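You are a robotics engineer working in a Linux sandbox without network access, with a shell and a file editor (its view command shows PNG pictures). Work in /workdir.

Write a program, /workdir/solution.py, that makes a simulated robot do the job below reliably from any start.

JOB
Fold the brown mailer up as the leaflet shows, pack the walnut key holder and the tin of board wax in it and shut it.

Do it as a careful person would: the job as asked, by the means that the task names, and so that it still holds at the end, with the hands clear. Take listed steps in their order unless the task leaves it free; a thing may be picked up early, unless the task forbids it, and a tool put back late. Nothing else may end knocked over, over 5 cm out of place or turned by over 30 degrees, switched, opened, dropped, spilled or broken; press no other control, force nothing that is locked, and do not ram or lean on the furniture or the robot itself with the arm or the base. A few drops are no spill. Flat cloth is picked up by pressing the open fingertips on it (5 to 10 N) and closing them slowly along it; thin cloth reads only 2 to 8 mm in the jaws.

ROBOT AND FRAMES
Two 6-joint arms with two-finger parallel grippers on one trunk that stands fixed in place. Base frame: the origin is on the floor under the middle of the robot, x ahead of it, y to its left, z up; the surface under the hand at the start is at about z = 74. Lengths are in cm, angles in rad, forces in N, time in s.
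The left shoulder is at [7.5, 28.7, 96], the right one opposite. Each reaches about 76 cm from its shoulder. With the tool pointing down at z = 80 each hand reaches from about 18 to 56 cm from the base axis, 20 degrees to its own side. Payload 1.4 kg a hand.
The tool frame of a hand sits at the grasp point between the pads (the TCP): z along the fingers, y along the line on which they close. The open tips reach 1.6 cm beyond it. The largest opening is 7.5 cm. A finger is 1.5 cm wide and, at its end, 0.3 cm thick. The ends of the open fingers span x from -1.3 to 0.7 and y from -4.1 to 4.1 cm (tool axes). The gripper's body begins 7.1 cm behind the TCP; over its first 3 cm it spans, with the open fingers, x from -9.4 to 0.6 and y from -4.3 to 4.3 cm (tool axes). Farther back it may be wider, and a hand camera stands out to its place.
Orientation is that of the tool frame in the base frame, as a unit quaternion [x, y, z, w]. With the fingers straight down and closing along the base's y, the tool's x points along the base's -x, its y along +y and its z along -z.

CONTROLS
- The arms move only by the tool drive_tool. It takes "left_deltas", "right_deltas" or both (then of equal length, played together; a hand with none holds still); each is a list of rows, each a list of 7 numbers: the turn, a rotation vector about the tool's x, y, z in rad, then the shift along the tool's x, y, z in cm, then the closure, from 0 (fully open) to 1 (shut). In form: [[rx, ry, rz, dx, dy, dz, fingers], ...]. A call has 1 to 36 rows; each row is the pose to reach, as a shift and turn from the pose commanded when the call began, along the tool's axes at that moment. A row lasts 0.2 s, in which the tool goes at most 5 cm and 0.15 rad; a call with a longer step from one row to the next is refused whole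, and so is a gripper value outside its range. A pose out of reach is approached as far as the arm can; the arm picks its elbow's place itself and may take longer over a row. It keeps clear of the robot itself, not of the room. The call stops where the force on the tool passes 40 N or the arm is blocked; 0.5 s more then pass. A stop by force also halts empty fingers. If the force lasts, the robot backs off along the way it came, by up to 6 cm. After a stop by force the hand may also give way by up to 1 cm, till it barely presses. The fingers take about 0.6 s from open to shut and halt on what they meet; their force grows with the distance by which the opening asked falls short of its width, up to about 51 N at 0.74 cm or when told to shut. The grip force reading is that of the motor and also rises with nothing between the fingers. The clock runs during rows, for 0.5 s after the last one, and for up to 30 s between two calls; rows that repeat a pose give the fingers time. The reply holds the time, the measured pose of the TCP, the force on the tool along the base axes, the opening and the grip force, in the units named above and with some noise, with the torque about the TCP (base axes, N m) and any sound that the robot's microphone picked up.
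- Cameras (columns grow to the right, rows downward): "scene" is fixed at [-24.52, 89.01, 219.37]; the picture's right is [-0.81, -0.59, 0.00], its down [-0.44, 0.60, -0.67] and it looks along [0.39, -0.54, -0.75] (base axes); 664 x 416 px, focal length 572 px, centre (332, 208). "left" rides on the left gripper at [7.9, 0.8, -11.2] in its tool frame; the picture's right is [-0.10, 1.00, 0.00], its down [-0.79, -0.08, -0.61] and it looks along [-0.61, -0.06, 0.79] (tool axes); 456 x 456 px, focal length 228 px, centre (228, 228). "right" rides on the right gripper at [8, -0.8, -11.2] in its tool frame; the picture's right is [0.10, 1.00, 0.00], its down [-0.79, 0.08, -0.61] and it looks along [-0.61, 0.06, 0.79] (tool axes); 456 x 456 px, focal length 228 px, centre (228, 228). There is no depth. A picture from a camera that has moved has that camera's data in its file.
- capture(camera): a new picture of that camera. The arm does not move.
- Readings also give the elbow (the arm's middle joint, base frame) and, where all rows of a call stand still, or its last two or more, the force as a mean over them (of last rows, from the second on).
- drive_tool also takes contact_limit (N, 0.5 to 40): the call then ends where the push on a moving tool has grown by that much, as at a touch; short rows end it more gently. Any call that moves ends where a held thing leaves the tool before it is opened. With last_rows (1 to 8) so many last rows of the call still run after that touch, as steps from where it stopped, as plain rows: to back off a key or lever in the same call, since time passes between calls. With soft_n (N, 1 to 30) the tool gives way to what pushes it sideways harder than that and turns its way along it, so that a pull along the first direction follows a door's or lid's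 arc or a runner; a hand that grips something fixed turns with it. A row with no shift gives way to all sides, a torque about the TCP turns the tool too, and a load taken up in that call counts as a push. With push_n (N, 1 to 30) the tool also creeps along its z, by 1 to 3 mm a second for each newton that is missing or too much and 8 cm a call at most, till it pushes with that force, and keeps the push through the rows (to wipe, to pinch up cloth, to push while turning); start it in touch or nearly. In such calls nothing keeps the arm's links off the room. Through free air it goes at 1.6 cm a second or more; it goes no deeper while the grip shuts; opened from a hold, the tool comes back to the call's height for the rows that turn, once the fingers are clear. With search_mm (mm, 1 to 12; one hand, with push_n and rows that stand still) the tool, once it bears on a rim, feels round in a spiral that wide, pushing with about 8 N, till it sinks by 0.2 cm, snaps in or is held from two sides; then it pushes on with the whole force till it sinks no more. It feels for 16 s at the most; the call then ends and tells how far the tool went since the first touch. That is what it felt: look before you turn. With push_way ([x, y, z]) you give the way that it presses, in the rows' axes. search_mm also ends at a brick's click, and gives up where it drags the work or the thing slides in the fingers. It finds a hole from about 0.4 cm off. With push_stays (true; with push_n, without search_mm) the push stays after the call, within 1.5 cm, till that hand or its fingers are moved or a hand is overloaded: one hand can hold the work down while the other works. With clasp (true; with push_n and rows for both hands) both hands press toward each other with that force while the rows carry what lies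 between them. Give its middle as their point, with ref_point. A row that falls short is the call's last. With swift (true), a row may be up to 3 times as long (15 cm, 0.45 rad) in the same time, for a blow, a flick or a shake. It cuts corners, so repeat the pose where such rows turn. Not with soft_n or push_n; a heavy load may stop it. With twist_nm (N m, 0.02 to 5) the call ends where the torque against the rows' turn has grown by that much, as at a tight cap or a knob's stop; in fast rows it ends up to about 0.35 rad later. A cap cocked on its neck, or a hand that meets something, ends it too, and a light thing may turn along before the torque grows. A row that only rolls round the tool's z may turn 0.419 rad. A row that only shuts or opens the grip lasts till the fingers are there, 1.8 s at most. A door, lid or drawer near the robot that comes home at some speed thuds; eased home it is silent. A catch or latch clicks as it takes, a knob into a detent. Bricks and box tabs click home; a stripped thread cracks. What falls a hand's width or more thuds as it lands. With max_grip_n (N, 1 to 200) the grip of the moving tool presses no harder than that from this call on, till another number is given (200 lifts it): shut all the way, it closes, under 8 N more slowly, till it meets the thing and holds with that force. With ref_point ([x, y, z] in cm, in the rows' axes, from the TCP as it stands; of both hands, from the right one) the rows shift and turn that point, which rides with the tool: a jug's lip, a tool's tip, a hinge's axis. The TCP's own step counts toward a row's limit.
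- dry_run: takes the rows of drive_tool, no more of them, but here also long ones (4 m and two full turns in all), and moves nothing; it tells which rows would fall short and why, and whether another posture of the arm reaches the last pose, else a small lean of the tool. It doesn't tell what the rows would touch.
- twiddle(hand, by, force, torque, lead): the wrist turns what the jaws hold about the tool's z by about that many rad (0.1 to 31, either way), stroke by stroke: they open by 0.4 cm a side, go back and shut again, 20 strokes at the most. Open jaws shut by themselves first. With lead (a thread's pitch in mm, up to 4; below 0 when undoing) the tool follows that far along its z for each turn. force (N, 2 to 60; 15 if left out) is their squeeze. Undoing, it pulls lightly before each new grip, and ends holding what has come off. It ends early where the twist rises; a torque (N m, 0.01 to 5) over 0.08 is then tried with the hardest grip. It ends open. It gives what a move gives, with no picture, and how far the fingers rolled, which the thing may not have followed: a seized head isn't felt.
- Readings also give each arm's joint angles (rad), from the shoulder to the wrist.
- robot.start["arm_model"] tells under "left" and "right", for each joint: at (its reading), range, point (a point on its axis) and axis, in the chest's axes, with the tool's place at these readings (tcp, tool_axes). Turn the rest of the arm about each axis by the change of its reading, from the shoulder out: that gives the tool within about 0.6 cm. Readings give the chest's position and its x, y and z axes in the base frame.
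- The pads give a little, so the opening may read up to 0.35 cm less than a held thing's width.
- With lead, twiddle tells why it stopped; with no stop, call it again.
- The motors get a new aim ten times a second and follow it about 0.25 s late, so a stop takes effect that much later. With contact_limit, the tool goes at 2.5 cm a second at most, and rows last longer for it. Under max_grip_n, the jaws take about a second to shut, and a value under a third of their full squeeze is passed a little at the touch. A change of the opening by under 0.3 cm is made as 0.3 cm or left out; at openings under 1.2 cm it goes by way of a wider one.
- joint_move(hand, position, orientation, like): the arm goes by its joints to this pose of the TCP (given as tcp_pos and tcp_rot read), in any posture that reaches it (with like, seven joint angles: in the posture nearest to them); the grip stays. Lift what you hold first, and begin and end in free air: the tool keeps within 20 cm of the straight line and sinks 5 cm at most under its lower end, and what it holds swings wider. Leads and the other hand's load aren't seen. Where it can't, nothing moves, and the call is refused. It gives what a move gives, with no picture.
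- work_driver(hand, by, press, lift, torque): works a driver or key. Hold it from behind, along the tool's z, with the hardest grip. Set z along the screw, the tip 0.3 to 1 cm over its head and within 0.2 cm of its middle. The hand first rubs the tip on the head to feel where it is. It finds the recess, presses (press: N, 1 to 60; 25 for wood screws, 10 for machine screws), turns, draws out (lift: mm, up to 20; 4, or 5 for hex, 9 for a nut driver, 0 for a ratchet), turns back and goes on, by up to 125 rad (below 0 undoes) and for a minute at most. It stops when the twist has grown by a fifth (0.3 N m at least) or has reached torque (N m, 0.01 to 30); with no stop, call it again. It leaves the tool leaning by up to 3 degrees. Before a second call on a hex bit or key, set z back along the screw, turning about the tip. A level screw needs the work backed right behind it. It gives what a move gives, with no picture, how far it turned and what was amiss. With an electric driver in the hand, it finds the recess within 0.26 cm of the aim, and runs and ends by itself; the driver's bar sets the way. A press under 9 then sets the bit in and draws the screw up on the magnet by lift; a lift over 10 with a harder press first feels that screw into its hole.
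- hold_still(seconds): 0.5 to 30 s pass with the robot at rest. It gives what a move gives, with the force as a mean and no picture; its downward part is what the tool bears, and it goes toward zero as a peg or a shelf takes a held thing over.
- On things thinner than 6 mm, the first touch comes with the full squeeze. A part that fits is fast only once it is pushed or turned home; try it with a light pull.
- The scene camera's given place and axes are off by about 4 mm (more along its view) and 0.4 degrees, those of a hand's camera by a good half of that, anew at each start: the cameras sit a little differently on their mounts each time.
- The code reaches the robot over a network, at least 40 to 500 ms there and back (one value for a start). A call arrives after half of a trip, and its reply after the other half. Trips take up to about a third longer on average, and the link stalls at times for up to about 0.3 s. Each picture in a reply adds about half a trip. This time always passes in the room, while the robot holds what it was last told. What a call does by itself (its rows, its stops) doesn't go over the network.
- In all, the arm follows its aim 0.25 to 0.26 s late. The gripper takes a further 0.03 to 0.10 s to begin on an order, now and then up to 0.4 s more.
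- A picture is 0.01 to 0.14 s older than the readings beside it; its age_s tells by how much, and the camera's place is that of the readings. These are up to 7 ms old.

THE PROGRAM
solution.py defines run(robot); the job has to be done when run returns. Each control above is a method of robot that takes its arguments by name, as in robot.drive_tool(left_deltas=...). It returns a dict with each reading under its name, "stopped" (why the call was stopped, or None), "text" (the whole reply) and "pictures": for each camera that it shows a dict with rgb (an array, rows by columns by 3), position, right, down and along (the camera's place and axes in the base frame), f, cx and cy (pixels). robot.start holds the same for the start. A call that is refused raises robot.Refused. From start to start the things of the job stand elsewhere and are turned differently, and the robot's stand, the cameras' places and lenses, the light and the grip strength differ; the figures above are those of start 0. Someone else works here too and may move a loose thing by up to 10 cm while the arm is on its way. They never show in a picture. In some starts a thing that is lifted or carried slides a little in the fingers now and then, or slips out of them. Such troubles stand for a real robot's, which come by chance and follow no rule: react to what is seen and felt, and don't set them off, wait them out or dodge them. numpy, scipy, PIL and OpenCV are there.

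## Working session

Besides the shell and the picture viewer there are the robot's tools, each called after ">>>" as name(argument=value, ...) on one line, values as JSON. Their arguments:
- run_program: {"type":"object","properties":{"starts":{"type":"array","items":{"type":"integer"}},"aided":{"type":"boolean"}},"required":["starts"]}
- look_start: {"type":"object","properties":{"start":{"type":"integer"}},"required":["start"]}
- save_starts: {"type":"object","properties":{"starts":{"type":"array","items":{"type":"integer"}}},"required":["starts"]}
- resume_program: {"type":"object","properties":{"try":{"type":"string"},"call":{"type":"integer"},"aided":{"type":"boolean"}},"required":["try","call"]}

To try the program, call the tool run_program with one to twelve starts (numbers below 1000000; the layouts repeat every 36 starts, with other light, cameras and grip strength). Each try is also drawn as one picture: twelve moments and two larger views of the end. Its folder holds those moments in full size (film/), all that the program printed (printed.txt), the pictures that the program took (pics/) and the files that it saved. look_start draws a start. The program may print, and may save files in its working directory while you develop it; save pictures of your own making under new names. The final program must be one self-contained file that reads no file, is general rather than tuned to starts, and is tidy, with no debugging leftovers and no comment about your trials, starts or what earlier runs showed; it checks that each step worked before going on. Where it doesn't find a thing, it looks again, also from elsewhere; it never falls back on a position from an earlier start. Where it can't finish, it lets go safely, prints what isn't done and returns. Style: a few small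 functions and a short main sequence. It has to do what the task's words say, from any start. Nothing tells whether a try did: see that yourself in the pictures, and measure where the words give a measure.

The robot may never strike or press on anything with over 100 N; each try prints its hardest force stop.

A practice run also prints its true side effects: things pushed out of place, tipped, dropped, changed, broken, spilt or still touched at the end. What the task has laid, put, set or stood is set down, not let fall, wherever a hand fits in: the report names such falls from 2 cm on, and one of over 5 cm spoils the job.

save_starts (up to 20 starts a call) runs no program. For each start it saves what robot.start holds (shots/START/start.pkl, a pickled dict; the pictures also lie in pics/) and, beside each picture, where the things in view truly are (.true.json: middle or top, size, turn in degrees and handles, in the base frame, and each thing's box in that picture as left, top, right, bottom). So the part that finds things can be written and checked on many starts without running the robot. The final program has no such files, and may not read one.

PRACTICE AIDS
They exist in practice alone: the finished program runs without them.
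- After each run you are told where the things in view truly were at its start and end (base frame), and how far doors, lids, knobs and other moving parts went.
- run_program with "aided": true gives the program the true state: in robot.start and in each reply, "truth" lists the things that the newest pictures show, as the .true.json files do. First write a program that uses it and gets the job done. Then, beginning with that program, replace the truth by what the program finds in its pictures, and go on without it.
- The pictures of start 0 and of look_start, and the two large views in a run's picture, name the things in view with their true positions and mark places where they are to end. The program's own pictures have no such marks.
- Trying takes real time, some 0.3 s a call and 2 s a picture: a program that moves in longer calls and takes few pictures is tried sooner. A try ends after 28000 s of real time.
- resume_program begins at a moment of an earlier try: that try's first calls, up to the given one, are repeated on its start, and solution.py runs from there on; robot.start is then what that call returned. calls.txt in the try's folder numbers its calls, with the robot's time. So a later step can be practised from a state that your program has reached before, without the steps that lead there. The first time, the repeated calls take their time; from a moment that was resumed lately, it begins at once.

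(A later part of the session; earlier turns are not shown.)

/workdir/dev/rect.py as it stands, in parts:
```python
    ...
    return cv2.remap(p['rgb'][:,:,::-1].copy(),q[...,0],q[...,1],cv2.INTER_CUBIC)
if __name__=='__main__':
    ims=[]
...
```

View /workdir/view/a.png

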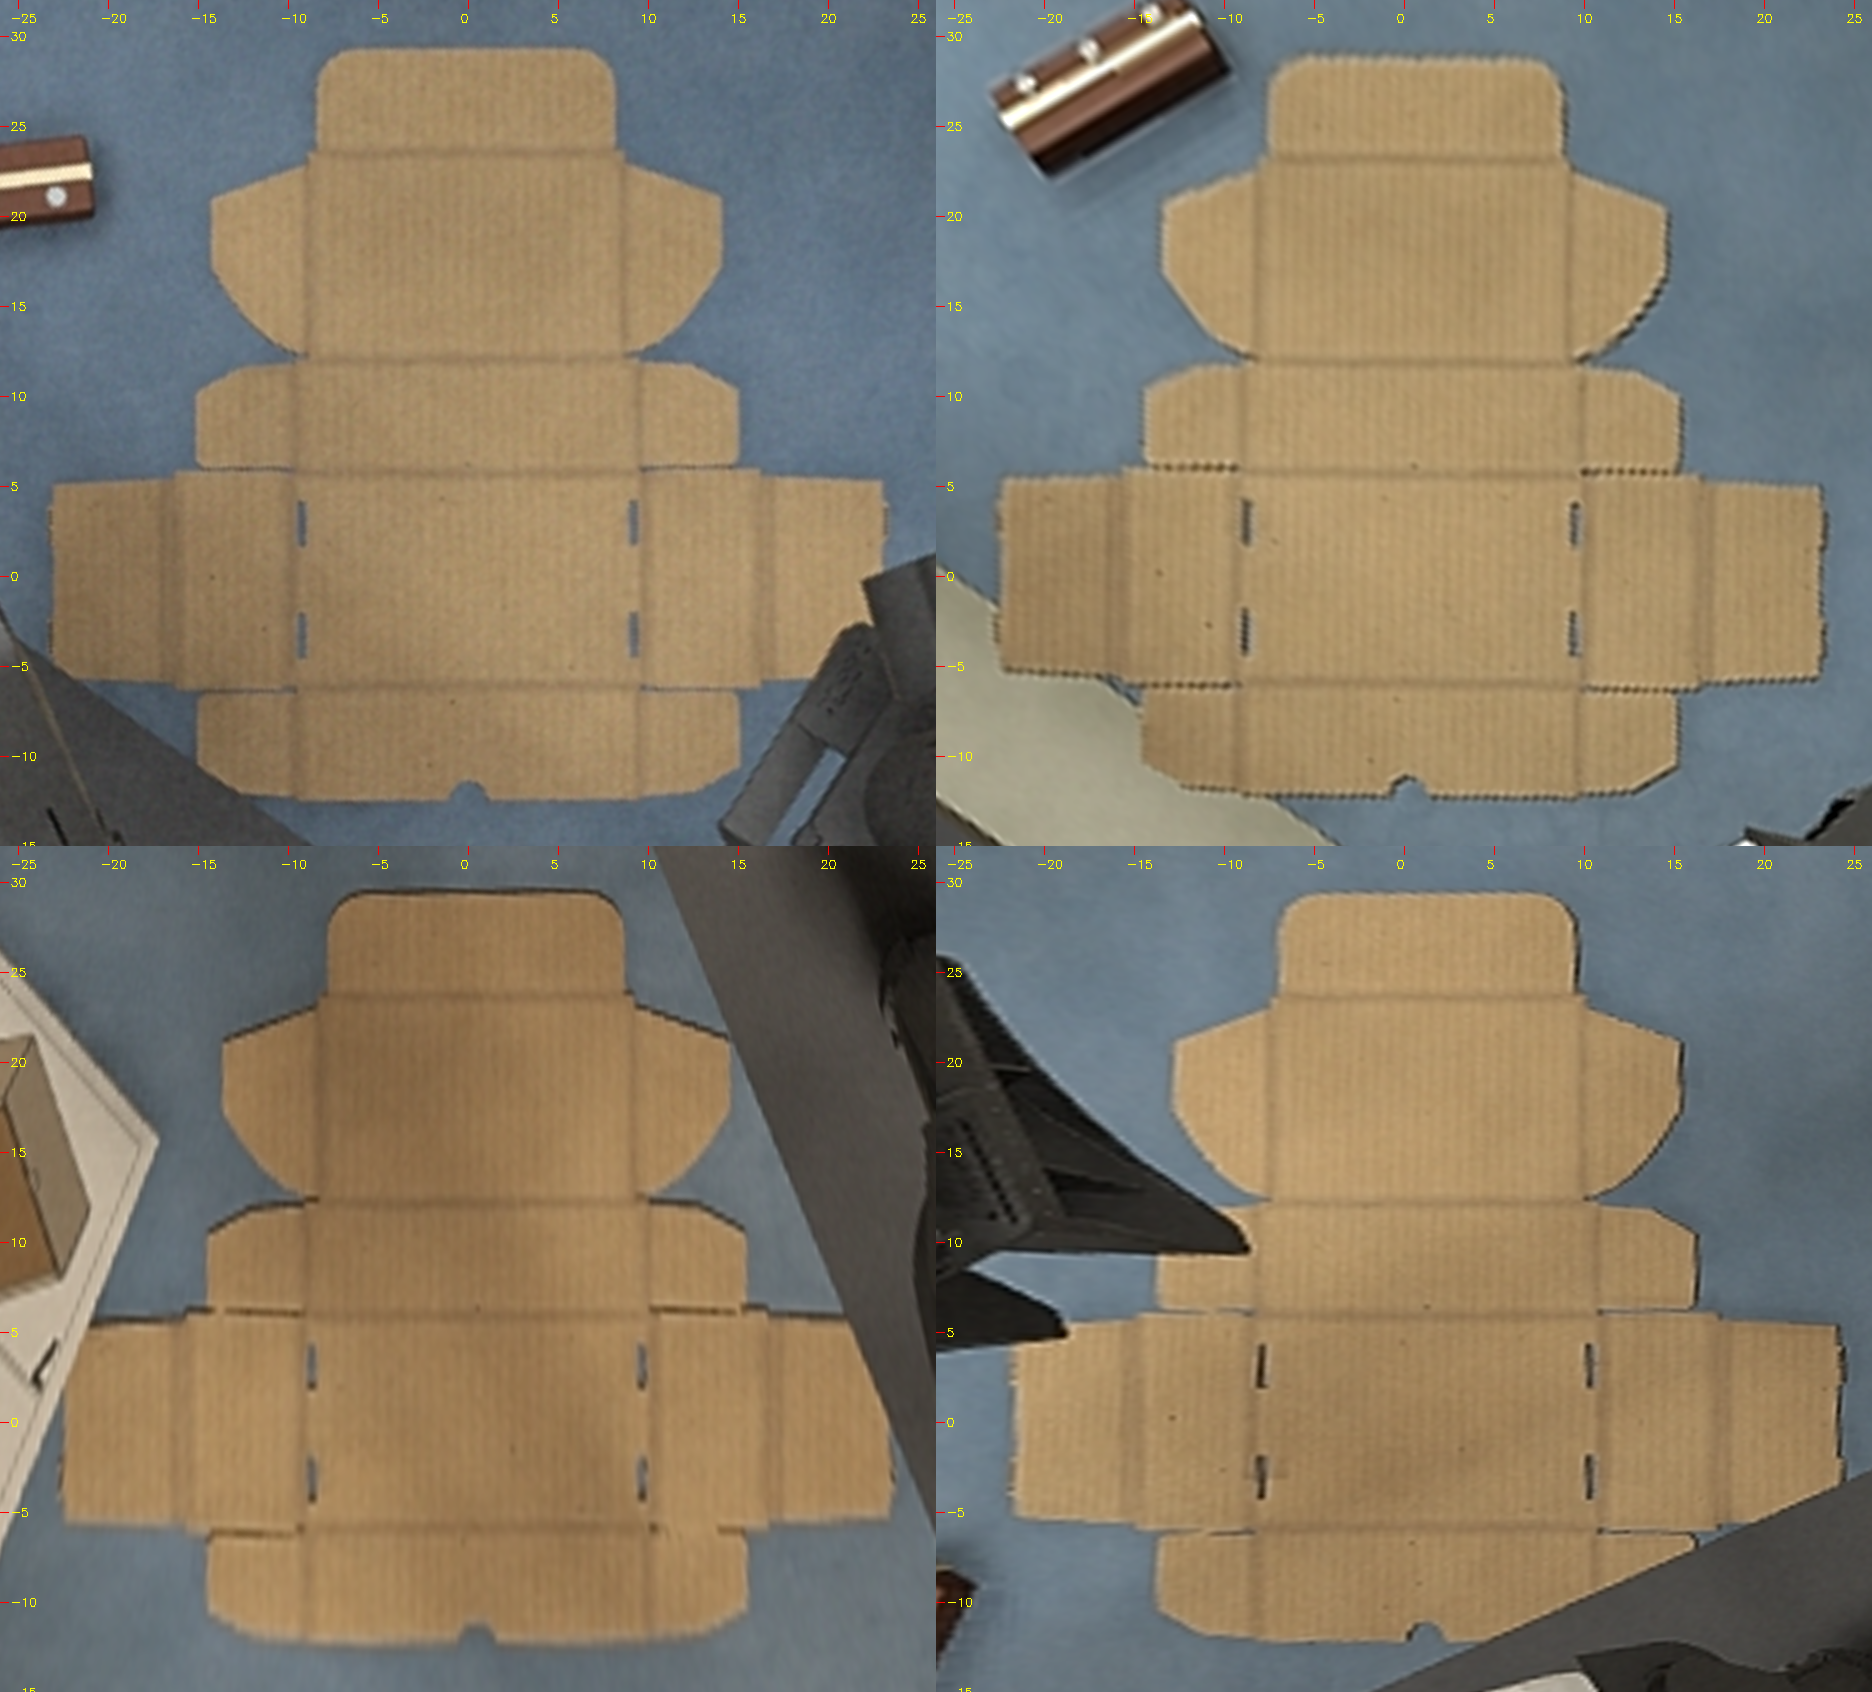

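```bash
cd /workdir; cat > dev/lib0.py <<'E'
import numpy as np, cv2, time, pickle
from scipy.spatial.transform import Rotation as Rot, Slerp
np.set_printoptions(precision=2, suppress=True, linewidth=200)
def unit(v): v=np.asarray(v,float); return v/np.linalg.norm(v)
def axes(z,x):
    z=unit(z); x=np.asarray(x,float); x=unit(x-z*(x@z)); return np.column_stack([x,np.cross(z,x),z])
DOWN=axes([0,0,-1],[-1,0,0])
def rz(d): return Rot.from_euler('z',d,degrees=True).as_matrix()
def rv(a,d): return Rot.from_rotvec(unit(a)*np.radians(d)).as_matrix()
class Bot:
    def __init__(s,robot):
        s.r=robot; s.last=robot.start; s.cmd={}; s.g={}
        for h in('left','right'):
            s.cmd[h]=s.pose(h); s.g[h]=float(np.clip(1-s.last[h+'_grip_width']/7.5,0,1))
    def pose(s,h): return np.array(s.last[h+'_tcp_pos']),Rot.from_quat(s.last[h+'_tcp_rot']).as_matrix()
    def path(s,h,wps,v,w):
        p,R=s.cmd[h]; g=s.g[h]; out=[]
        for wp in wps:
            p2=p if wp[0] is None else np.array(wp[0],float); R2=R if len(wp)<2 or wp[1] is None else wp[1]; g2=g if len(wp)<3 else wp[2]
            r=Rot.from_matrix(R.T@R2).as_rotvec()
            n=int(max(1,np.ceil(np.linalg.norm(p2-p)/v),np.ceil(np.linalg.norm(r)/w)))
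            for i in range(1,n+1): out.append((p+(p2-p)*i/n,R@Rot.from_rotvec(r*i/n).as_matrix(),g2))
            p,R,g=p2,R2,g2
        return out
    def go(s,left=None,right=None,v=4,w=.14,**kw):
        P={h:s.path(h,x,v,w) for h,x in(('left',left),('right',right)) if x is not None}
        n=max(len(x) for x in P.values())
        for h in P: P[h]+= [P[h][-1]]*(n-len(P[h]))
        for i in range(0,n,36):
            a={}
            for h in P:
                p0,R0=s.cmd[h]
                a[h+'_deltas']=[[*map(float,Rot.from_matrix(R0.T@R).as_rotvec()),*map(float,R0.T@(p-p0)),float(g)] for p,R,g in P[h][i:i+36]]
            s.last=s.r.drive_tool(**a,**kw)
            for h in P:
                e=P[h][i:i+36][-1]; s.cmd[h]=e[:2]; s.g[h]=e[2]
            if s.last['stopped']:
                print('STOP',s.last['stopped'])
                for h in P: s.cmd[h]=s.pose(h)
                break
        return s.last
    def show(s,h,tag=''):
        p,R=s.pose(h); c,C=s.cmd[h]
        print(tag,h,'t',s.last['t'],'p',p,'err',p-c,'rerr',np.degrees(Rot.from_matrix(R@C.T).as_rotvec()),'F',s.last[h+'_wrist_force'],'w',s.last[h+'_grip_width'],'q',np.array(s.last[h+'_joint angles']))
E
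cat dev/lib0.py > solution.py; cat >> solution.py <<'E'
def run(robot):
    b=Bot(robot)
    print(robot.start.keys()); print([a for a in dir(robot) if not a.startswith('_')])
    t=time.time()
    r=b.go(left=[([30,35,100],DOWN)],right=[([30,-35,100],DOWN)])
    print(time.time()-t, r.keys(), r['pictures'].keys()); print(r['text'])
    b.show('left');b.show('right')
    t=time.time(); r=robot.capture(camera='scene'); print(time.time()-t,r.keys()); print(r['text'])
    print(r['truth'])
    print(robot.dry_run(right_deltas=[[0,0,0,-30,0,0,0],[0,0,0,-60,0,0,0]]))
    for yaw in (0,45,90,-45):
        for g in (0,1):
            b.go(right=[([36,-22,84],rz(yaw)@DOWN,g),(None,),(None,),(None,)]); b.show('right')
            robot.capture(camera='scene')
    robot.capture(camera='right')
    b.go(right=[([36,-22,84],DOWN,1)])
    r=b.go(right=[([36,-22,73],DOWN,1)],contact_limit=4);print(r['text']); b.show('right')
    r=b.go(right=[(b.cmd['right'][0]+[0,0,3],DOWN,1)]); b.show('right')
E
```

```text
(no output)
```

>>> run_program(starts=[15], aided=true)

```text
start 15: the program ran to its end; ended at 34 s after 23 calls; force stops 0; side effects: none; picture: runs/004_start15/film.png
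truly, at the start (base frame, cm): brown mailer middle [34.7, 0.8, 74.1], turned -89.0 degrees; walnut key holder middle [31.0, 39.1, 74.9], turned -78.0 degrees; brown mailer inside top [35.1, 0.8, 74.3], turned -89.0 degrees; tin of board wax middle [40.9, -32.3, 74.9], turned 20.0 degrees; brown mailer left wall top middle [34.5, 17.3, 74.1], turned to 0.0 degrees (shut 90.0, open 0.0); brown mailer left inner wall middle [34.5, 20.7, 74.1], turned to 0.0 degrees (shut 90.0, open 0.0); brown mailer left outer wall middle [34.5, 13.8, 74.1], turned to -0.0 degrees (shut 90.0, open 0.0); brown mailer left back ear middle [43.5, 13.0, 74.1], turned to 0.0 degrees (shut 90.0, open 0.0); brown mailer left front ear middle [25.6, 12.8, 74.1], turned to -0.0 degrees (shut 90.0, open 0.0); brown mailer right outer wall middle [34.8, -12.2, 74.1], turned to -0.0 degrees (shut 90.0, open 0.0); brown mailer right front ear middle [25.9, -11.4, 74.1], turned to -0.0 degrees (shut 90.0, open 0.0); brown mailer right wall top middle [34.8, -15.7, 74.1], turned to 0.0 degrees (shut 90.0, open 0.0); brown mailer right inner wall middle [34.9, -19.1, 74.1], turned to 0.0 degrees (shut 90.0, open 0.0); brown mailer left lid wing middle [52.6, 12.0, 74.1], turned to 0.0 degrees (shut 90.0, open 0.0); brown mailer right back ear middle [43.7, -11.2, 74.1], turned to 0.0 degrees (shut 90.0, open 0.0); brown mailer back wall middle [43.7, 0.9, 74.1], turned to -0.0 degrees (shut 90.0, open 0.0)
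truly, at the end (base frame, cm): brown mailer middle [34.7, 0.8, 74.2], turned -89.0 degrees; walnut key holder middle [31.0, 39.1, 74.9], turned -78.0 degrees; brown mailer inside top [35.1, 0.8, 74.3], turned -89.0 degrees; tin of board wax middle [40.9, -32.3, 74.9], turned 20.0 degrees; brown mailer right inner wall middle [34.9, -19.1, 74.2], turned to -0.0 degrees (shut 90.0, open 0.0); brown mailer right wall top middle [34.8, -15.7, 74.2], turned to -0.0 degrees (shut 90.0, open 0.0); brown mailer right outer wall middle [34.8, -12.2, 74.2], turned to 0.0 degrees (shut 90.0, open 0.0); brown mailer right back ear middle [43.7, -11.2, 74.2], turned to 0.0 degrees (shut 90.0, open 0.0); brown mailer right front ear middle [25.9, -11.4, 74.1], turned to -0.0 degrees (shut 90.0, open 0.0); brown mailer right lid wing middle [52.8, -10.1, 74.1], turned to 0.0 degrees (shut 90.0, open 0.0); brown mailer back wall middle [43.7, 0.9, 74.2], turned to -0.0 degrees (shut 90.0, open 0.0); brown mailer front wall middle [25.6, 0.7, 74.1], turned to 0.0 degrees (shut 90.0, open 0.0); brown mailer lid middle [52.6, 1.0, 74.1], turned to 0.0 degrees (shut 90.0, open 0.0); brown mailer left inner wall middle [34.5, 20.7, 74.2], turned to -0.0 degrees (shut 90.0, open 0.0); brown mailer left wall top middle [34.5, 17.3, 74.2], turned to -0.0 degrees (shut 90.0, open 0.0); brown mailer left outer wall middle [34.5, 13.8, 74.2], turned to -0.0 degrees (shut 90.0, open 0.0)
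truly, parts that move: brown mailer left wall top turns from 90 (shut) to 0 (open) degrees: 0 at the start, 0 to 0 on the way, -0 at the end; brown mailer left inner wall turns from 90 (shut) to 0 (open) degrees: 0 at the start, 0 to 0 on the way, -0 at the end; brown mailer left outer wall turns from 90 (shut) to 0 (open) degrees: -0 at the start, -0 to -0 on the way, -0 at the end; brown mailer left back ear turns from 90 (shut) to 0 (open) degrees: 0 at the start, 0 to 0 on the way, 0 at the end; brown mailer left front ear turns from 90 (shut) to 0 (open) degrees: -0 at the start, -0 to -0 on the way, -0 at the end; brown mailer right outer wall turns from 90 (shut) to 0 (open) degrees: -0 at the start, -0 to -0 on the way, 0 at the end; brown mailer right front ear turns from 90 (shut) to 0 (open) degrees: -0 at the start, -0 to -0 on the way, -0 at the end; brown mailer right wall top turns from 90 (shut) to 0 (open) degrees: 0 at the start, 0 to 0 on the way, -0 at the end
.22 0.41 0.   1.87 0.85 1.56 0.22]
 right t 7.3 p [ 35.83 -22.1   84.47] err [-0.17 -0.1   0.47] rerr [0.23 0.11 0.23] F [-1.5, -0.3, 0.7] w 0.0 q [0.23 0.42 0.   1.87 0.85 1.57 0.22]
 right t 10.2 p [ 36.14 -21.96  84.17] err [0.14 0.04 0.17] rerr [ 0.17  0.19 -0.8 ] F [-0.4, -0.4, -0.1] w 7.5 q [ 0.32  0.42  0.    1.87  0.84  1.57 -0.45]
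 right t 12.6 p [ 35.94 -22.01  83.95] err [-0.06 -0.01 -0.05] rerr [ 0.08  0.41 -0.48] F [1.5, 0.0, 0.3] w 0.0 q [ 0.32  0.42  0.    1.89  0.84  1.57 -0.45]
 right t 15.5 p [ 35.86 -22.07  83.75] err [-0.14 -0.07 -0.25] rerr [-0.16  1.13 -0.89] F [1.0, 0.3, 0.3] w 7.48 q [ 0.39  0.36  0.    2.    0.81  1.57 -1.17]
 right t 18.0 p [ 35.9  -21.97  83.7 ] err [-0.1   0.03 -0.3 ] rerr [-0.24  0.89 -0.49] F [1.3, 0.7, 0.0] w 0.0 q [ 0.39  0.36  0.    2.    0.81  1.57 -1.17]
 right t 23.1 p [ 35.9  -21.95  83.64] err [-0.1   0.05 -0.36] rerr [0.03 0.98 0.84] F [2.1, 0.8, -0.9] w 7.5 q [0.15 0.39 0.   1.95 0.81 1.57 0.92]
 right t 25.4 p [ 35.92 -21.87  83.72] err [-0.08  0.13 -0.28] rerr [0.05 0.72 0.33] F [1.8, -0.1, -0.5] w 0.0 q [0.15 0.39 0.   1.96 0.81 1.57 0.93]
STOP stopped in row 3 (right hand): the force on the tool changed by as much as was asked; the commanded pose now lies on the row's line, as far along as the tool got
t: 32.8
left_tcp_pos: [30.21, 35.01, 99.59]
left_tcp_rot: [-0.003, 1.0, -0.002, -0.004]
left_wrist_force: [0.3, -0.3, -0.2]
left_ft_torque: [0.02, 0.04, -0.02]
left_grip_width: 7.5
left_grip_force: 0.0
left_joint angles: [-0.176, 0.079, 0.0, 1.681, 1.391, 1.567, -0.171]
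left_elbow: [10.0, 30.69, 122.3]
right_tcp_pos: [36.13, -21.92, 75.8]
right_tcp_rot: [0.004, 1.0, 0.001, 0.003]
right_wrist_force: [-1.0, -0.5, 0.3]
right_ft_torque: [0.02, -0.03, 0.02]
right_grip_width: 0.0
right_grip_force: 32.0
right_joint angles: [0.229, 0.62, 0.0, 1.967, 0.552, 1.569, 0.237]
right_elbow: [22.88, -26.11, 117.5]
right joints allow a turn about the tool's z of: [1.92, -2.443]
chest position: [0.0, 0.0, 95.99]
chest axes: [[1.0, 0.0, 0.0], [0.0, 1.0, 0.0], [0.0, 0.0, 1.0]]
stopped in row 3 (right hand): the force on the tool changed by as much as was asked; the commanded pose now lies on the row's line, as far along as the tool got
 right t 32.8 p [ 36.13 -21.92  75.8 ] err [0. 0. 0.] rerr [0. 0. 0.] F [-1.0, -0.5, 0.3] w 0.0 q [0.23 0.62 0.   1.97 0.55 1.57 0.24]
 right t 33.7 p [ 35.39 -22.11  77.96] err [-0.74 -0.19 -0.84] rerr [-0.23  1.49 -0.11] F [0.2, -1.0, -2.4] w 0.0 q [0.23 0.57 0.   1.95 0.65 1.57 0.23]
```

```bash
cd /workdir; ls runs/004_start15 runs/004_start15/*/; head -c 5000 runs/004_start15/printed.txt; cat runs/004_start15/calls.txt | cut -c1-200
```

```text
runs/004_start15:
calls.txt
film
film.png
pics
printed.txt
solution.py

runs/004_start15/film/:
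00_0s.png
01_2s.png
02_5s.png
03_8s.png
04_10s.png
05_13s.png
06_16s.png
07_18s.png
08_23s.png
09_26s.png
10_33s.png
11_34s.png

runs/004_start15/pics/:
000_left.json
000_left.png
000_right.json
000_right.png
000_scene.json
000_scene.png
002_scene.json
002_scene.png
005_scene.json
005_scene.png
007_scene.json
007_scene.png
009_scene.json
009_scene.png
011_scene.json
011_scene.png
013_scene.json
013_scene.png
015_scene.json
015_scene.png
017_scene.json
017_scene.png
019_scene.json
019_scene.png
020_right.json
020_right.png
dict_keys(['stopped', 'text', 't', 'left_tcp_pos', 'left_tcp_rot', 'left_wrist_force', 'left_ft_torque', 'left_grip_width', 'left_grip_force', 'left_joint angles', 'left_elbow', 'right_tcp_pos', 'right_tcp_rot', 'right_wrist_force', 'right_ft_torque', 'right_grip_width', 'right_grip_force', 'right_joint angles', 'right_elbow', 'chest position', 'chest axes', 'truth', 'pictures', 'arm_model'])
['Refused', 'start']
0.8784744739532471 dict_keys(['stopped', 'text', 't', 'left_tcp_pos', 'left_tcp_rot', 'left_wrist_force', 'left_ft_torque', 'left_grip_width', 'left_grip_force', 'left_joint angles', 'left_elbow', 'right_tcp_pos', 'right_tcp_rot', 'right_wrist_force', 'right_ft_torque', 'right_grip_width', 'right_grip_force', 'right_joint angles', 'right_elbow', "left joints allow a turn about the tool's z of", "right joints allow a turn about the tool's z of", 'chest position', 'chest axes', 'truth', 'pictures']) dict_keys([])
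t: 1.9
left_tcp_pos: [30.08, 35.01, 99.48]
left_tcp_rot: [-0.003, 1.0, -0.004, -0.008]
left_wrist_force: [0.6, 0.2, -1.2]
left_ft_torque: [0.03, 0.0, 0.0]
left_grip_width: 7.5
left_grip_force: 0.0
left_joint angles: [-0.176, 0.08, 0.0, 1.686, 1.391, 1.567, -0.171]
left_elbow: [10.11, 30.71, 122.3]
right_tcp_pos: [30.0, -34.93, 99.82]
right_tcp_rot: [0.003, 1.0, 0.003, 0.001]
right_wrist_force: [-1.7, 0.5, -0.6]
right_ft_torque: [-0.02, 0.0, -0.05]
right_grip_width: 7.5
right_grip_force: 0.0
right_joint angles: [-0.175, 0.061, 0.0, 1.691, 1.389, 1.566, -0.168]
right_elbow: [9.59, -30.59, 122.39]
left joints allow a turn about the tool's z of: [1.92, -2.269]
right joints allow a turn about the tool's z of: [2.269, -1.92]
chest position: [0.0, 0.0, 95.99]
chest axes: [[1.0, 0.0, 0.0], [0.0, 1.0, 0.0], [0.0, 0.0, 1.0]]
 left t 1.9 p [30.08 35.01 99.48] err [ 0.08  0.01 -0.52] rerr [-0.46  0.92  0.34] F [0.6, 0.2, -1.2] w 7.5 q [-0.18  0.08  0.    1.69  1.39  1.57 -0.17]
 right t 1.9 p [ 30.   -34.93  99.82] err [ 0.    0.07 -0.18] rerr [ 0.34 -0.11 -0.34] F [-1.7, 0.5, -0.6] w 7.5 q [-0.17  0.06  0.    1.69  1.39  1.57 -0.17]
0.5726845264434814 dict_keys(['stopped', 'text', 'taken', 'truth', 'pictures'])
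taken
[{'name': 'brown mailer', 'centre': [34.7, 0.8, 74.1], 'size': [19.6, 11.8, 0.3], 'yaw': -89.0, 'tilt': 0, 'foot_top_z': [74.0, 74.3]}, {'name': 'walnut key holder', 'centre': [31.0, 39.1, 74.9], 'size': [12.0, 4.2, 1.8], 'yaw': -78.0, 'tilt': 0, 'foot_top_z': [74.0, 75.8]}, {'name': 'brown mailer inside', 'top': [35.1, 0.8, 74.3], 'size': [15.2, 9.1], 'yaw': -89.0}, {'name': 'tin of board wax', 'centre': [40.9, -32.3, 74.9], 'size': [5.4, 5.4, 1.8], 'yaw': 20.0, 'tilt': 0, 'foot_top_z': [74.0, 75.8]}, {'name': 'brown mailer left inner wall', 'centre': [34.5, 20.7, 74.1], 'handles': [[34.4, 23.0, 74.1]], 'moves': 'turns', 'axis': [1.0, 0.01, 0.0], 'pivot': [34.5, 17.6, 74.1], 'now': 0.0, 'shut_open': [90.0, 0.0]}, {'name': 'brown mailer right inner wall', 'centre': [34.9, -19.1, 74.1], 'handles': [[34.9, -21.4, 74.1]], 'moves': 'turns', 'axis': [-1.0, -0.01, 0.0], 'pivot': [34.8, -16.0, 74.1], 'now': 0.0, 'shut_open': [90.0, 0.0]}, {'name': 'brown mailer left wall top', 'centre': [34.5, 17.3, 74.1], 'moves': 'turns', 'axis': [1.0, 0.01, 0.0], 'pivot': [34.5, 16.9, 74.1], 'now': 0.0, 'shut_open': [90.0, 0.0]}, {'name': 'brown mailer right wall top', 'centre': [34.8, -15.7, 74.1], 'moves': 'turns', 'axis': [-1.0, -0.01, 0.0], 'pivot': [34.8, -15.3, 74.1], 'now': 0.0, 'shut_open': [90.0, 0.0]}, {'name': 'brown mailer left outer wall', 'centre': [34.5, 13.8, 74.1], 'moves': 'turns', 'axis': [1.0, 0.01, 0.0], 'pivot': [34.6, 10.6, 74.1], 'now': -0.0, 'shut_open': [90.0, 0.0]}, {'name': 'brown mailer left front ear', 'centre': [25.6, 12.8, 74.1], 'handles': [[26.0, 14.9, 74.1]], 'moves': 'turns', 'axis': [1.0, 0.01, 0.0], 'pivot': [25.4, 10.2, 74.1], 'now': -0.0, 'shut_open': [90.0, 0.0]}, {'name': 'brown mailer right outer wall', 'centre': [34.8, -12.2, 74.1], 'moves':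 'turns', 'axis': [-1.0, -0.01, 0.0], 'pivot': [34.8, -9.0, 74.1], 'now': -0.0, 'shut_open': [90.0, 0.0]}, {'name': 'brown mailer right front ear', 'centre': [25.9, -11.4, 74.1], 'handles': [[26.3, -13.5, 74.1]], 'moves': 'turns', 'axis': [-1.0, -0.01, 0.0], 'pivot': [25.6, -8.8, 74.1], 'now': -0.0, 'shut_open': [90.0, 0.0]}, {'name': 'brown mailer left back ear', 'centre': [43.5, 13.0, 74.1], 'handles': [[43.1, 15.1, 74.1]], 'moves': 'turns', 'axis': [1.0, 0.01, 0.0], 'pivot': [43.7, 10.4, 74.1], 'now': 0.0, 'shut_open': [90.0, 0.0]}, {'name': 'brown mailer right back ear', 'centre': [43.7, -11.2, 74.1], 'handles': [[43.3, -13.3, 74.1]], 'moves': 'turns', 'axis': [-1.0, -0.01, 0.0], 'pivot': [43.9, -8.6, 74.1], 'now': 0.0, 'shut_open': [90.0, 0.0]}, {'name': 'brown mailer left lid wing', 'centre': [52.6, 12.0, 74.1], 'handles': [[53.8, 14.3, 74.1]], 'moves': 'turns', 'axis': [1.0, 0.01, 0.0], 'pivot': [52.4, 9.7, 74.1], 'now': 0.0, 'shut_open': [90.0, 0.0]}, {'name': 'brown mailer right lid wing', 'centre': [52.8, -10.1, 74.1], '1 1.9 s drive_tool
2 2.1 s capture
3 2.5 s dry_run
4 5.0 s drive_tool
5 5.3 s capture
6 7.3 s drive_tool
7 7.6 s capture
8 10.2 s drive_tool
9 10.5 s capture
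10 12.6 s drive_tool
11 12.8 s capture
12 15.5 s drive_tool
13 15.8 s capture
14 18.0 s drive_tool
15 18.3 s capture
16 23.1 s drive_tool
17 23.4 s capture
18 25.4 s drive_tool
19 25.7 s capture
20 26.1 s capture
21 28.1 s drive_tool
22 32.8 s drive_tool
23 33.7 s drive_tool
```

View /workdir/runs/004_start15/film.png

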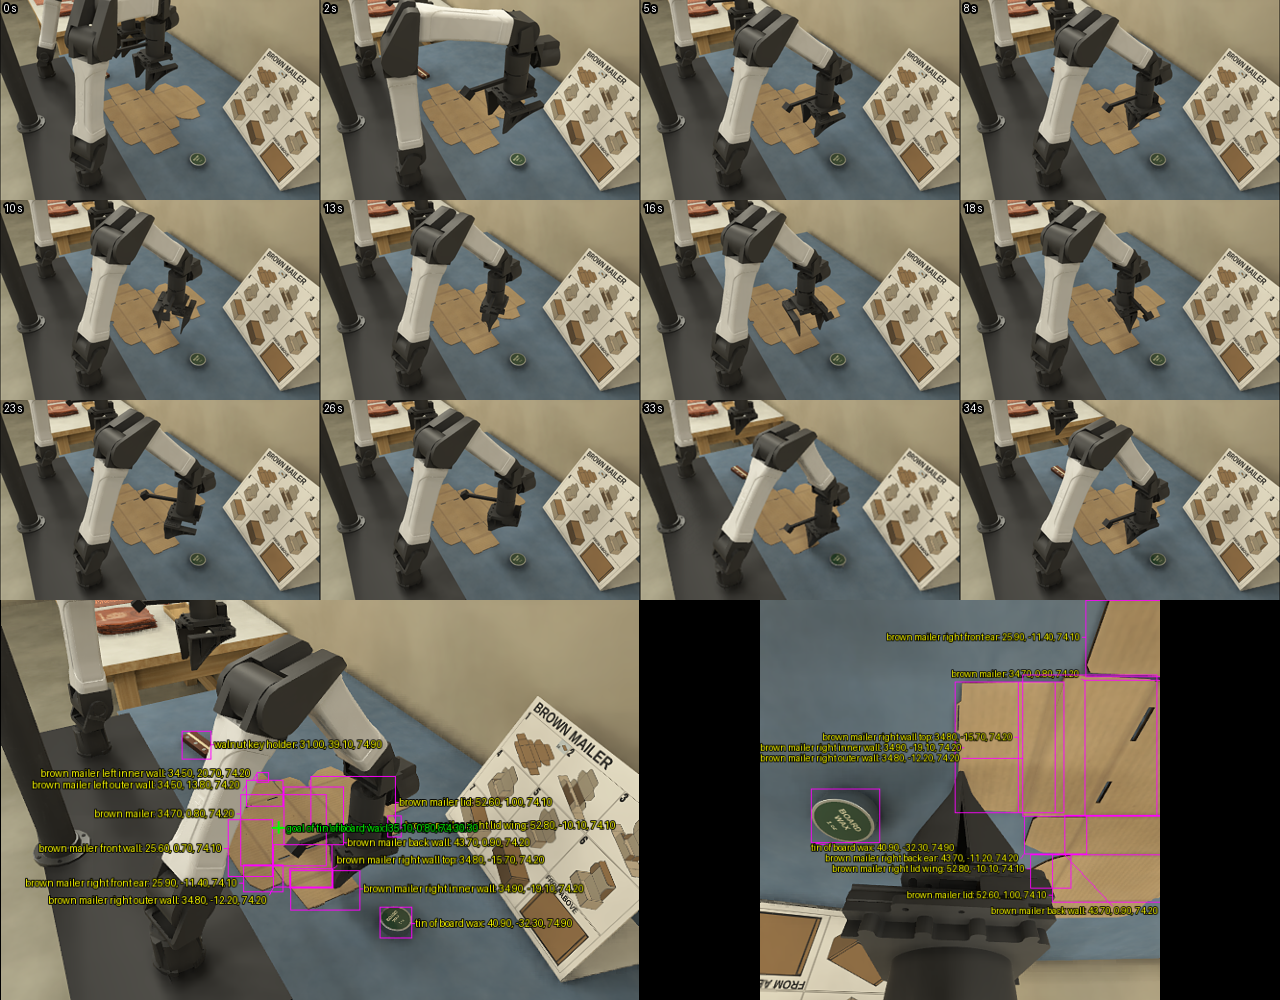

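```bash
cd /workdir; cat dev/lib0.py > solution.py; cat >> solution.py <<'E'
def run(robot):
    b=Bot(robot)
    try: print(robot.dry_run(right_deltas=[[0,0,0,-30,0,0,0],[0,0,0,-60,0,0,0]]))
    except Exception as e: print(e)
    # left camera looks toward -y, horizontally-ish
    Rl=axes([0,-0.6,-0.8],[0,0.8,-0.6])
    b.go(left=[([36,22,92],DOWN)],right=[([34,-25,95],DOWN)])
    b.go(left=[([36,16,90],rz(-90)@DOWN),([36,12,92],rv([-1,0,0],45)@rz(-90)@DOWN)])
    b.show('left')
    for yaw in (0,45,90,-90):
        for g in (0,1):
            b.go(right=[([34,-7,84],rz(yaw)@DOWN,g),(None,),(None,),(None,)]); b.show('right')
            robot.capture(camera='left')
E
```

```text
(no output)
```

>>> run_program(starts=[15])

```text
start 15: the program ran to its end; ended at 31 s after 19 calls; force stops 0; side effects: none; picture: runs/005_start15/film.png
truly, at the start (base frame, cm): brown mailer middle [34.7, 0.8, 74.1], turned -89.0 degrees; walnut key holder middle [31.0, 39.1, 74.9], turned -78.0 degrees; brown mailer inside top [35.1, 0.8, 74.3], turned -89.0 degrees; tin of board wax middle [40.9, -32.3, 74.9], turned 20.0 degrees; brown mailer left wall top middle [34.5, 17.3, 74.1], turned to 0.0 degrees (shut 90.0, open 0.0); brown mailer left inner wall middle [34.5, 20.7, 74.1], turned to 0.0 degrees (shut 90.0, open 0.0); brown mailer left outer wall middle [34.5, 13.8, 74.1], turned to -0.0 degrees (shut 90.0, open 0.0); brown mailer left back ear middle [43.5, 13.0, 74.1], turned to 0.0 degrees (shut 90.0, open 0.0); brown mailer left front ear middle [25.6, 12.8, 74.1], turned to -0.0 degrees (shut 90.0, open 0.0); brown mailer right outer wall middle [34.8, -12.2, 74.1], turned to -0.0 degrees (shut 90.0, open 0.0); brown mailer right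 front ear middle [25.9, -11.4, 74.1], turned to -0.0 degrees (shut 90.0, open 0.0); brown mailer right wall top middle [34.8, -15.7, 74.1], turned to 0.0 degrees (shut 90.0, open 0.0); brown mailer right inner wall middle [34.9, -19.1, 74.1], turned to 0.0 degrees (shut 90.0, open 0.0); brown mailer left lid wing middle [52.6, 12.0, 74.1], turned to 0.0 degrees (shut 90.0, open 0.0); brown mailer right back ear middle [43.7, -11.2, 74.1], turned to 0.0 degrees (shut 90.0, open 0.0); brown mailer back wall middle [43.7, 0.9, 74.1], turned to -0.0 degrees (shut 90.0, open 0.0)
truly, at the end (base frame, cm): brown mailer middle [34.7, 0.8, 74.1], turned -89.0 degrees; brown mailer inside top [35.1, 0.8, 74.3], turned -89.0 degrees; tin of board wax middle [40.9, -32.3, 74.9], turned 20.0 degrees; brown mailer right outer wall middle [34.8, -12.2, 74.1], turned to -0.0 degrees (shut 90.0, open 0.0); brown mailer right wall top middle [34.8, -15.7, 74.1], turned to 0.0 degrees (shut 90.0, open 0.0); brown mailer right front ear middle [25.9, -11.4, 74.1], turned to -0.0 degrees (shut 90.0, open 0.0); brown mailer right back ear middle [43.7, -11.2, 74.1], turned to 0.0 degrees (shut 90.0, open 0.0); brown mailer front wall middle [25.6, 0.7, 74.1], turned to 0.0 degrees (shut 90.0, open 0.0); brown mailer right inner wall middle [34.9, -19.1, 74.1], turned to 0.0 degrees (shut 90.0, open 0.0); brown mailer back wall middle [43.7, 0.9, 74.1], turned to -0.0 degrees (shut 90.0, open 0.0); brown mailer left outer wall middle [34.5, 13.8, 74.1], turned to -0.0 degrees (shut 90.0, open 0.0); brown mailer left wall top middle [34.5, 17.3, 74.1], turned to 0.0 degrees (shut 90.0, open 0.0); brown mailer left inner wall middle [34.5, 20.7, 74.1], turned to 0.0 degrees (shut 90.0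, open 0.0); brown mailer left front ear middle [25.6, 12.8, 74.1], turned to -0.0 degrees (shut 90.0, open 0.0); brown mailer right lid wing middle [52.8, -10.1, 74.1], turned to 0.0 degrees (shut 90.0, open 0.0); brown mailer lid middle [52.6, 1.0, 74.1], turned to -0.0 degrees (shut 90.0, open 0.0)
truly, parts that move: brown mailer left wall top turns from 90 (shut) to 0 (open) degrees: 0 at the start, 0 to 0 on the way, 0 at the end; brown mailer left inner wall turns from 90 (shut) to 0 (open) degrees: 0 at the start, 0 to 0 on the way, 0 at the end; brown mailer left outer wall turns from 90 (shut) to 0 (open) degrees: -0 at the start, -0 to -0 on the way, -0 at the end; brown mailer left back ear turns from 90 (shut) to 0 (open) degrees: 0 at the start, 0 to 0 on the way, 0 at the end; brown mailer left front ear turns from 90 (shut) to 0 (open) degrees: -0 at the start, -0 to -0 on the way, -0 at the end; brown mailer right outer wall turns from 90 (shut) to 0 (open) degrees: -0 at the start, -0 to -0 on the way, -0 at the end; brown mailer right front ear turns from 90 (shut) to 0 (open) degrees: -0 at the start, -0 to -0 on the way, -0 at the end; brown mailer right wall top turns from 90 (shut) to 0 (open) degrees: 0 at the start, 0 to 0 on the way, 0 at the end
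{'stopped': None, 'text': 'right hand would fall short: row 1, 2 (row 1: joint 4 at its end (1 is at the shoulder); short by 21.6 cm and 0.0 rad; no clear posture reaches the last pose from here)', 'right hand would fall short': 'row 1, 2 (row 1: joint 4 at its end (1 is at the shoulder); short by 21.6 cm and 0.0 rad; no clear posture reaches the last pose from here)', 'pictures': {}}
 left t 6.0 p [35.96 12.05 91.78] err [-0.04  0.05 -0.22] rerr [0.98 0.82 0.28] F [2.7, -0.8, 0.4] w 7.5 q [ 0.31  0.14  0.    2.    0.72  0.84 -1.15]
 right t 8.6 p [33.53 -7.34 84.42] err [-0.47 -0.34  0.42] rerr [0.34 0.46 0.34] F [-1.9, -1.5, 0.2] w 7.5 q [0.61 0.56 0.   1.66 0.93 1.56 0.61]
 right t 10.9 p [33.63 -7.28 84.24] err [-0.37 -0.28  0.24] rerr [0.34 0.46 0.23] F [-1.0, -0.6, -0.6] w 0.0 q [0.61 0.57 0.   1.65 0.93 1.56 0.61]
 right t 13.8 p [34.04 -7.06 84.24] err [ 0.04 -0.06  0.24] rerr [ 0.6  -0.25 -0.59] F [-2.1, -1.8, 0.4] w 7.5 q [ 0.69  0.6   0.    1.59  0.94  1.57 -0.08]
 right t 16.1 p [34.06 -7.04 84.23] err [ 0.06 -0.04  0.23] rerr [ 0.75 -0.31 -0.48] F [-1.1, -1.1, -0.1] w 0.0 q [ 0.69  0.6   0.    1.59  0.94  1.57 -0.08]
 right t 19.1 p [33.86 -7.15 83.68] err [-0.14 -0.15 -0.32] rerr [-0.65  0.97 -0.49] F [2.6, 1.3, 0.0] w 7.48 q [ 0.77  0.58  0.    1.66  0.93  1.57 -0.79]
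 right t 21.7 p [33.86 -7.14 83.64] err [-0.14 -0.14 -0.36] rerr [-0.57  0.89 -0.49] F [2.5, 1.6, -0.2] w 0.0 q [ 0.77  0.58  0.    1.66  0.92  1.57 -0.79]
 right t 27.4 p [34.01 -7.12 83.66] err [ 0.01 -0.12 -0.34] rerr [-0.49  1.13  5.59] F [1.6, 1.0, -1.1] w 7.5 q [0.58 0.41 0.   1.92 0.83 1.57 2.05]
 right t 30.0 p [33.95 -7.15 83.65] err [-0.05 -0.15 -0.35] rerr [-0.41  0.89  5.59] F [0.8, 1.0, 0.1] w 0.0 q [0.58 0.41 0.   1.93 0.82 1.57 2.05]
```

```bash
cd /workdir; cat > dev/mp.py <<'E'
import sys,glob,cv2,numpy as np,os
# usage: mp.py run pattern cols scale [from to]
def montage(fs,cols,sc,out='view/a.png',gam=1.0,crop=None):
    ims=[]
    for f in fs:
        im=cv2.imread(f)
        if crop: im=im[crop[1]:crop[3],crop[0]:crop[2]]
        im=(255*(im/255.)**gam).astype(np.uint8)
        im=cv2.resize(im,None,fx=sc,fy=sc,interpolation=cv2.INTER_CUBIC if sc>1 else cv2.INTER_AREA)
        cv2.putText(im,os.path.basename(f)[:-4],(3,14),0,.5,(0,255,255),1); ims.append(im)
    h=max(i.shape[0] for i in ims);w=max(i.shape[1] for i in ims)
    ims=[cv2.copyMakeBorder(i,0,h-i.shape[0],0,w-i.shape[1],0) for i in ims]
    while len(ims)%cols: ims.append(ims[0]*0)
    cv2.imwrite(out,np.vstack([np.hstack(ims[i:i+cols]) for i in range(0,len(ims),cols)]))
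if __name__=='__main__':
    import argparse
    a=argparse.ArgumentParser();a.add_argument('run');a.add_argument('pat');a.add_argument('-c',type=int,default=4);a.add_argument('-s',type=float,default=1);a.add_argument('-g',type=float,default=1);a.add_argument('-r',default=':');a.add_argument('-k',default=None);a.add_argument('-o',default='view/a.png');a.add_argument('-n',default=None)
    a=a.parse_args()
    d=sorted(glob.glob(f'runs/{a.run}*'))[-1]
    fs=sorted(glob.glob(f'{d}/pics/*{a.pat}*.png')) if '/' not in a.pat else sorted(glob.glob(f'{d}/{a.pat}*.png'))
    if a.n: lo,hi=map(int,a.n.split(':')); fs=[f for f in fs if lo<=int(os.path.basename(f).split('_')[0])<=hi]
    fs=eval('fs['+a.r+']')
    montage(fs,a.c,a.s,a.o,a.g,[int(x) for x in a.k.split(',')] if a.k else None); print(len(fs))
E
python3 dev/mp.py 005 left -r 1: -g 0.55 -k 80,0,380,260 -s 1.6
```

```text
8
```

View /workdir/view/a.png

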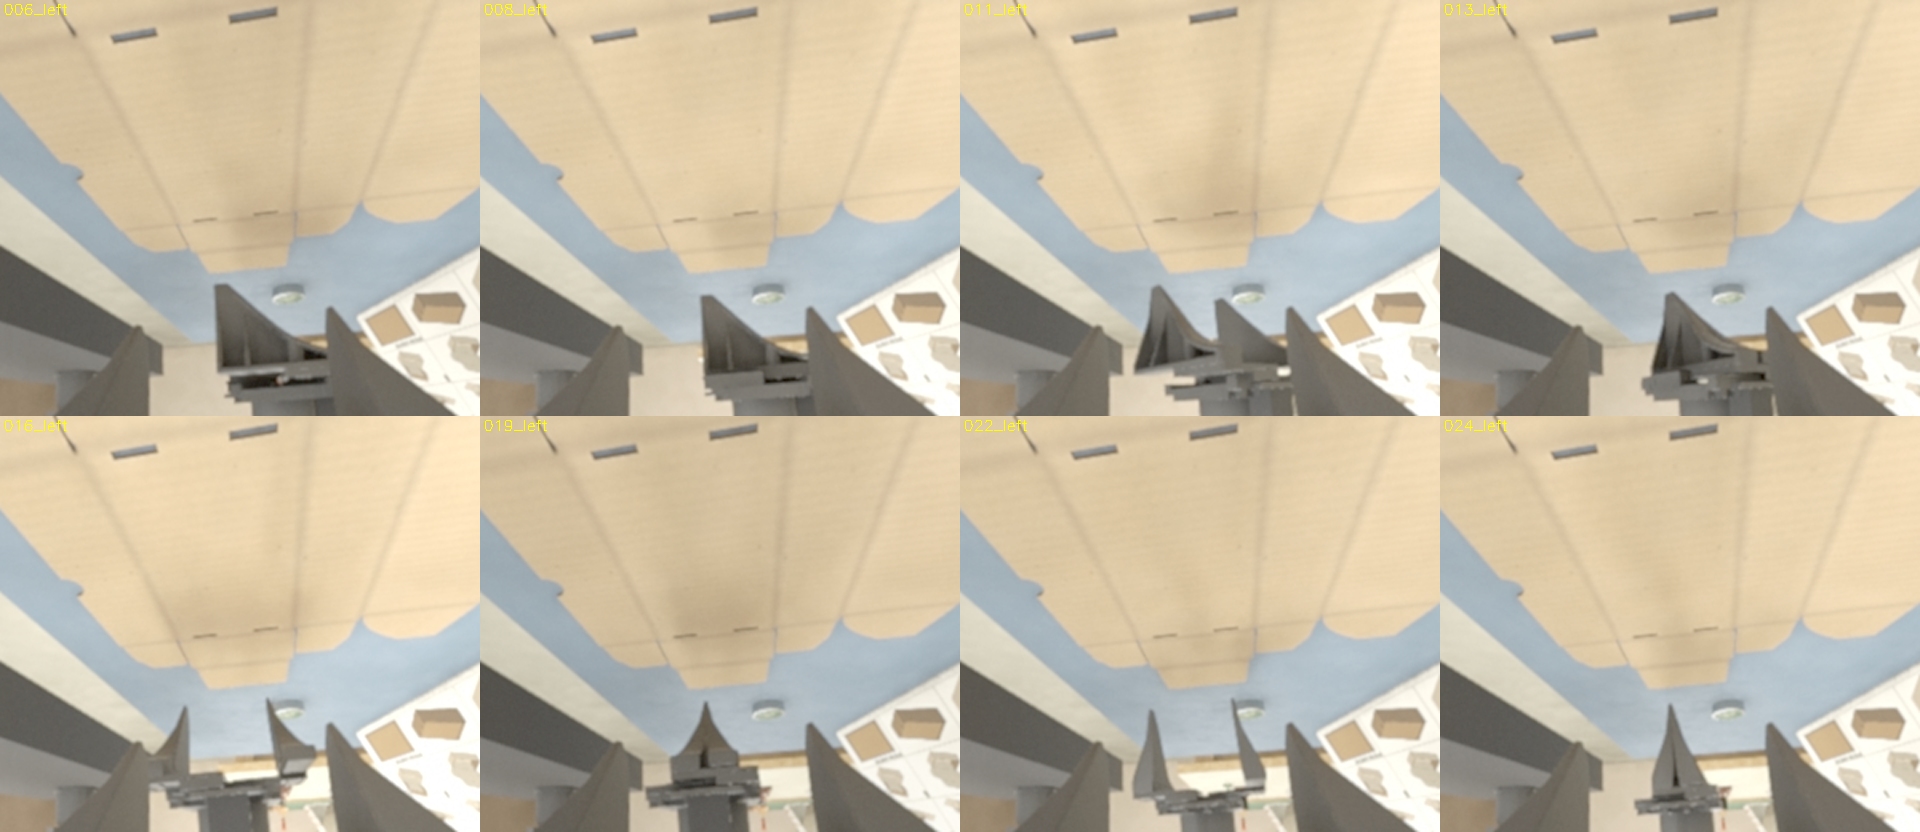

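```bash
cd /workdir; cat dev/lib0.py > solution.py; cat >> solution.py <<'E'
def run(robot):
    b=Bot(robot); L=[]
    b.go(left=[([36,22,92],DOWN)],right=[([34,-25,95],DOWN)])
    b.go(left=[([36,16,90],rz(-90)@DOWN),([36,8,95],rv([-1,0,0],45)@rz(-90)@DOWN)])
    b.show('left')
    for yaw,p in ((0,[33,-3,84]),(90,[36,-6,84]),(-80,[36,0,84])):
        for g in (0,1):
            b.go(right=[(p,rz(yaw)@DOWN,g),(None,),(None,),(None,)]); b.show('right')
            L.append((b.pose('right'),robot.capture(camera='left')['pictures']['left']))
    pickle.dump(L,open('grip.pkl','wb'))
E
```

```text
(no output)
```

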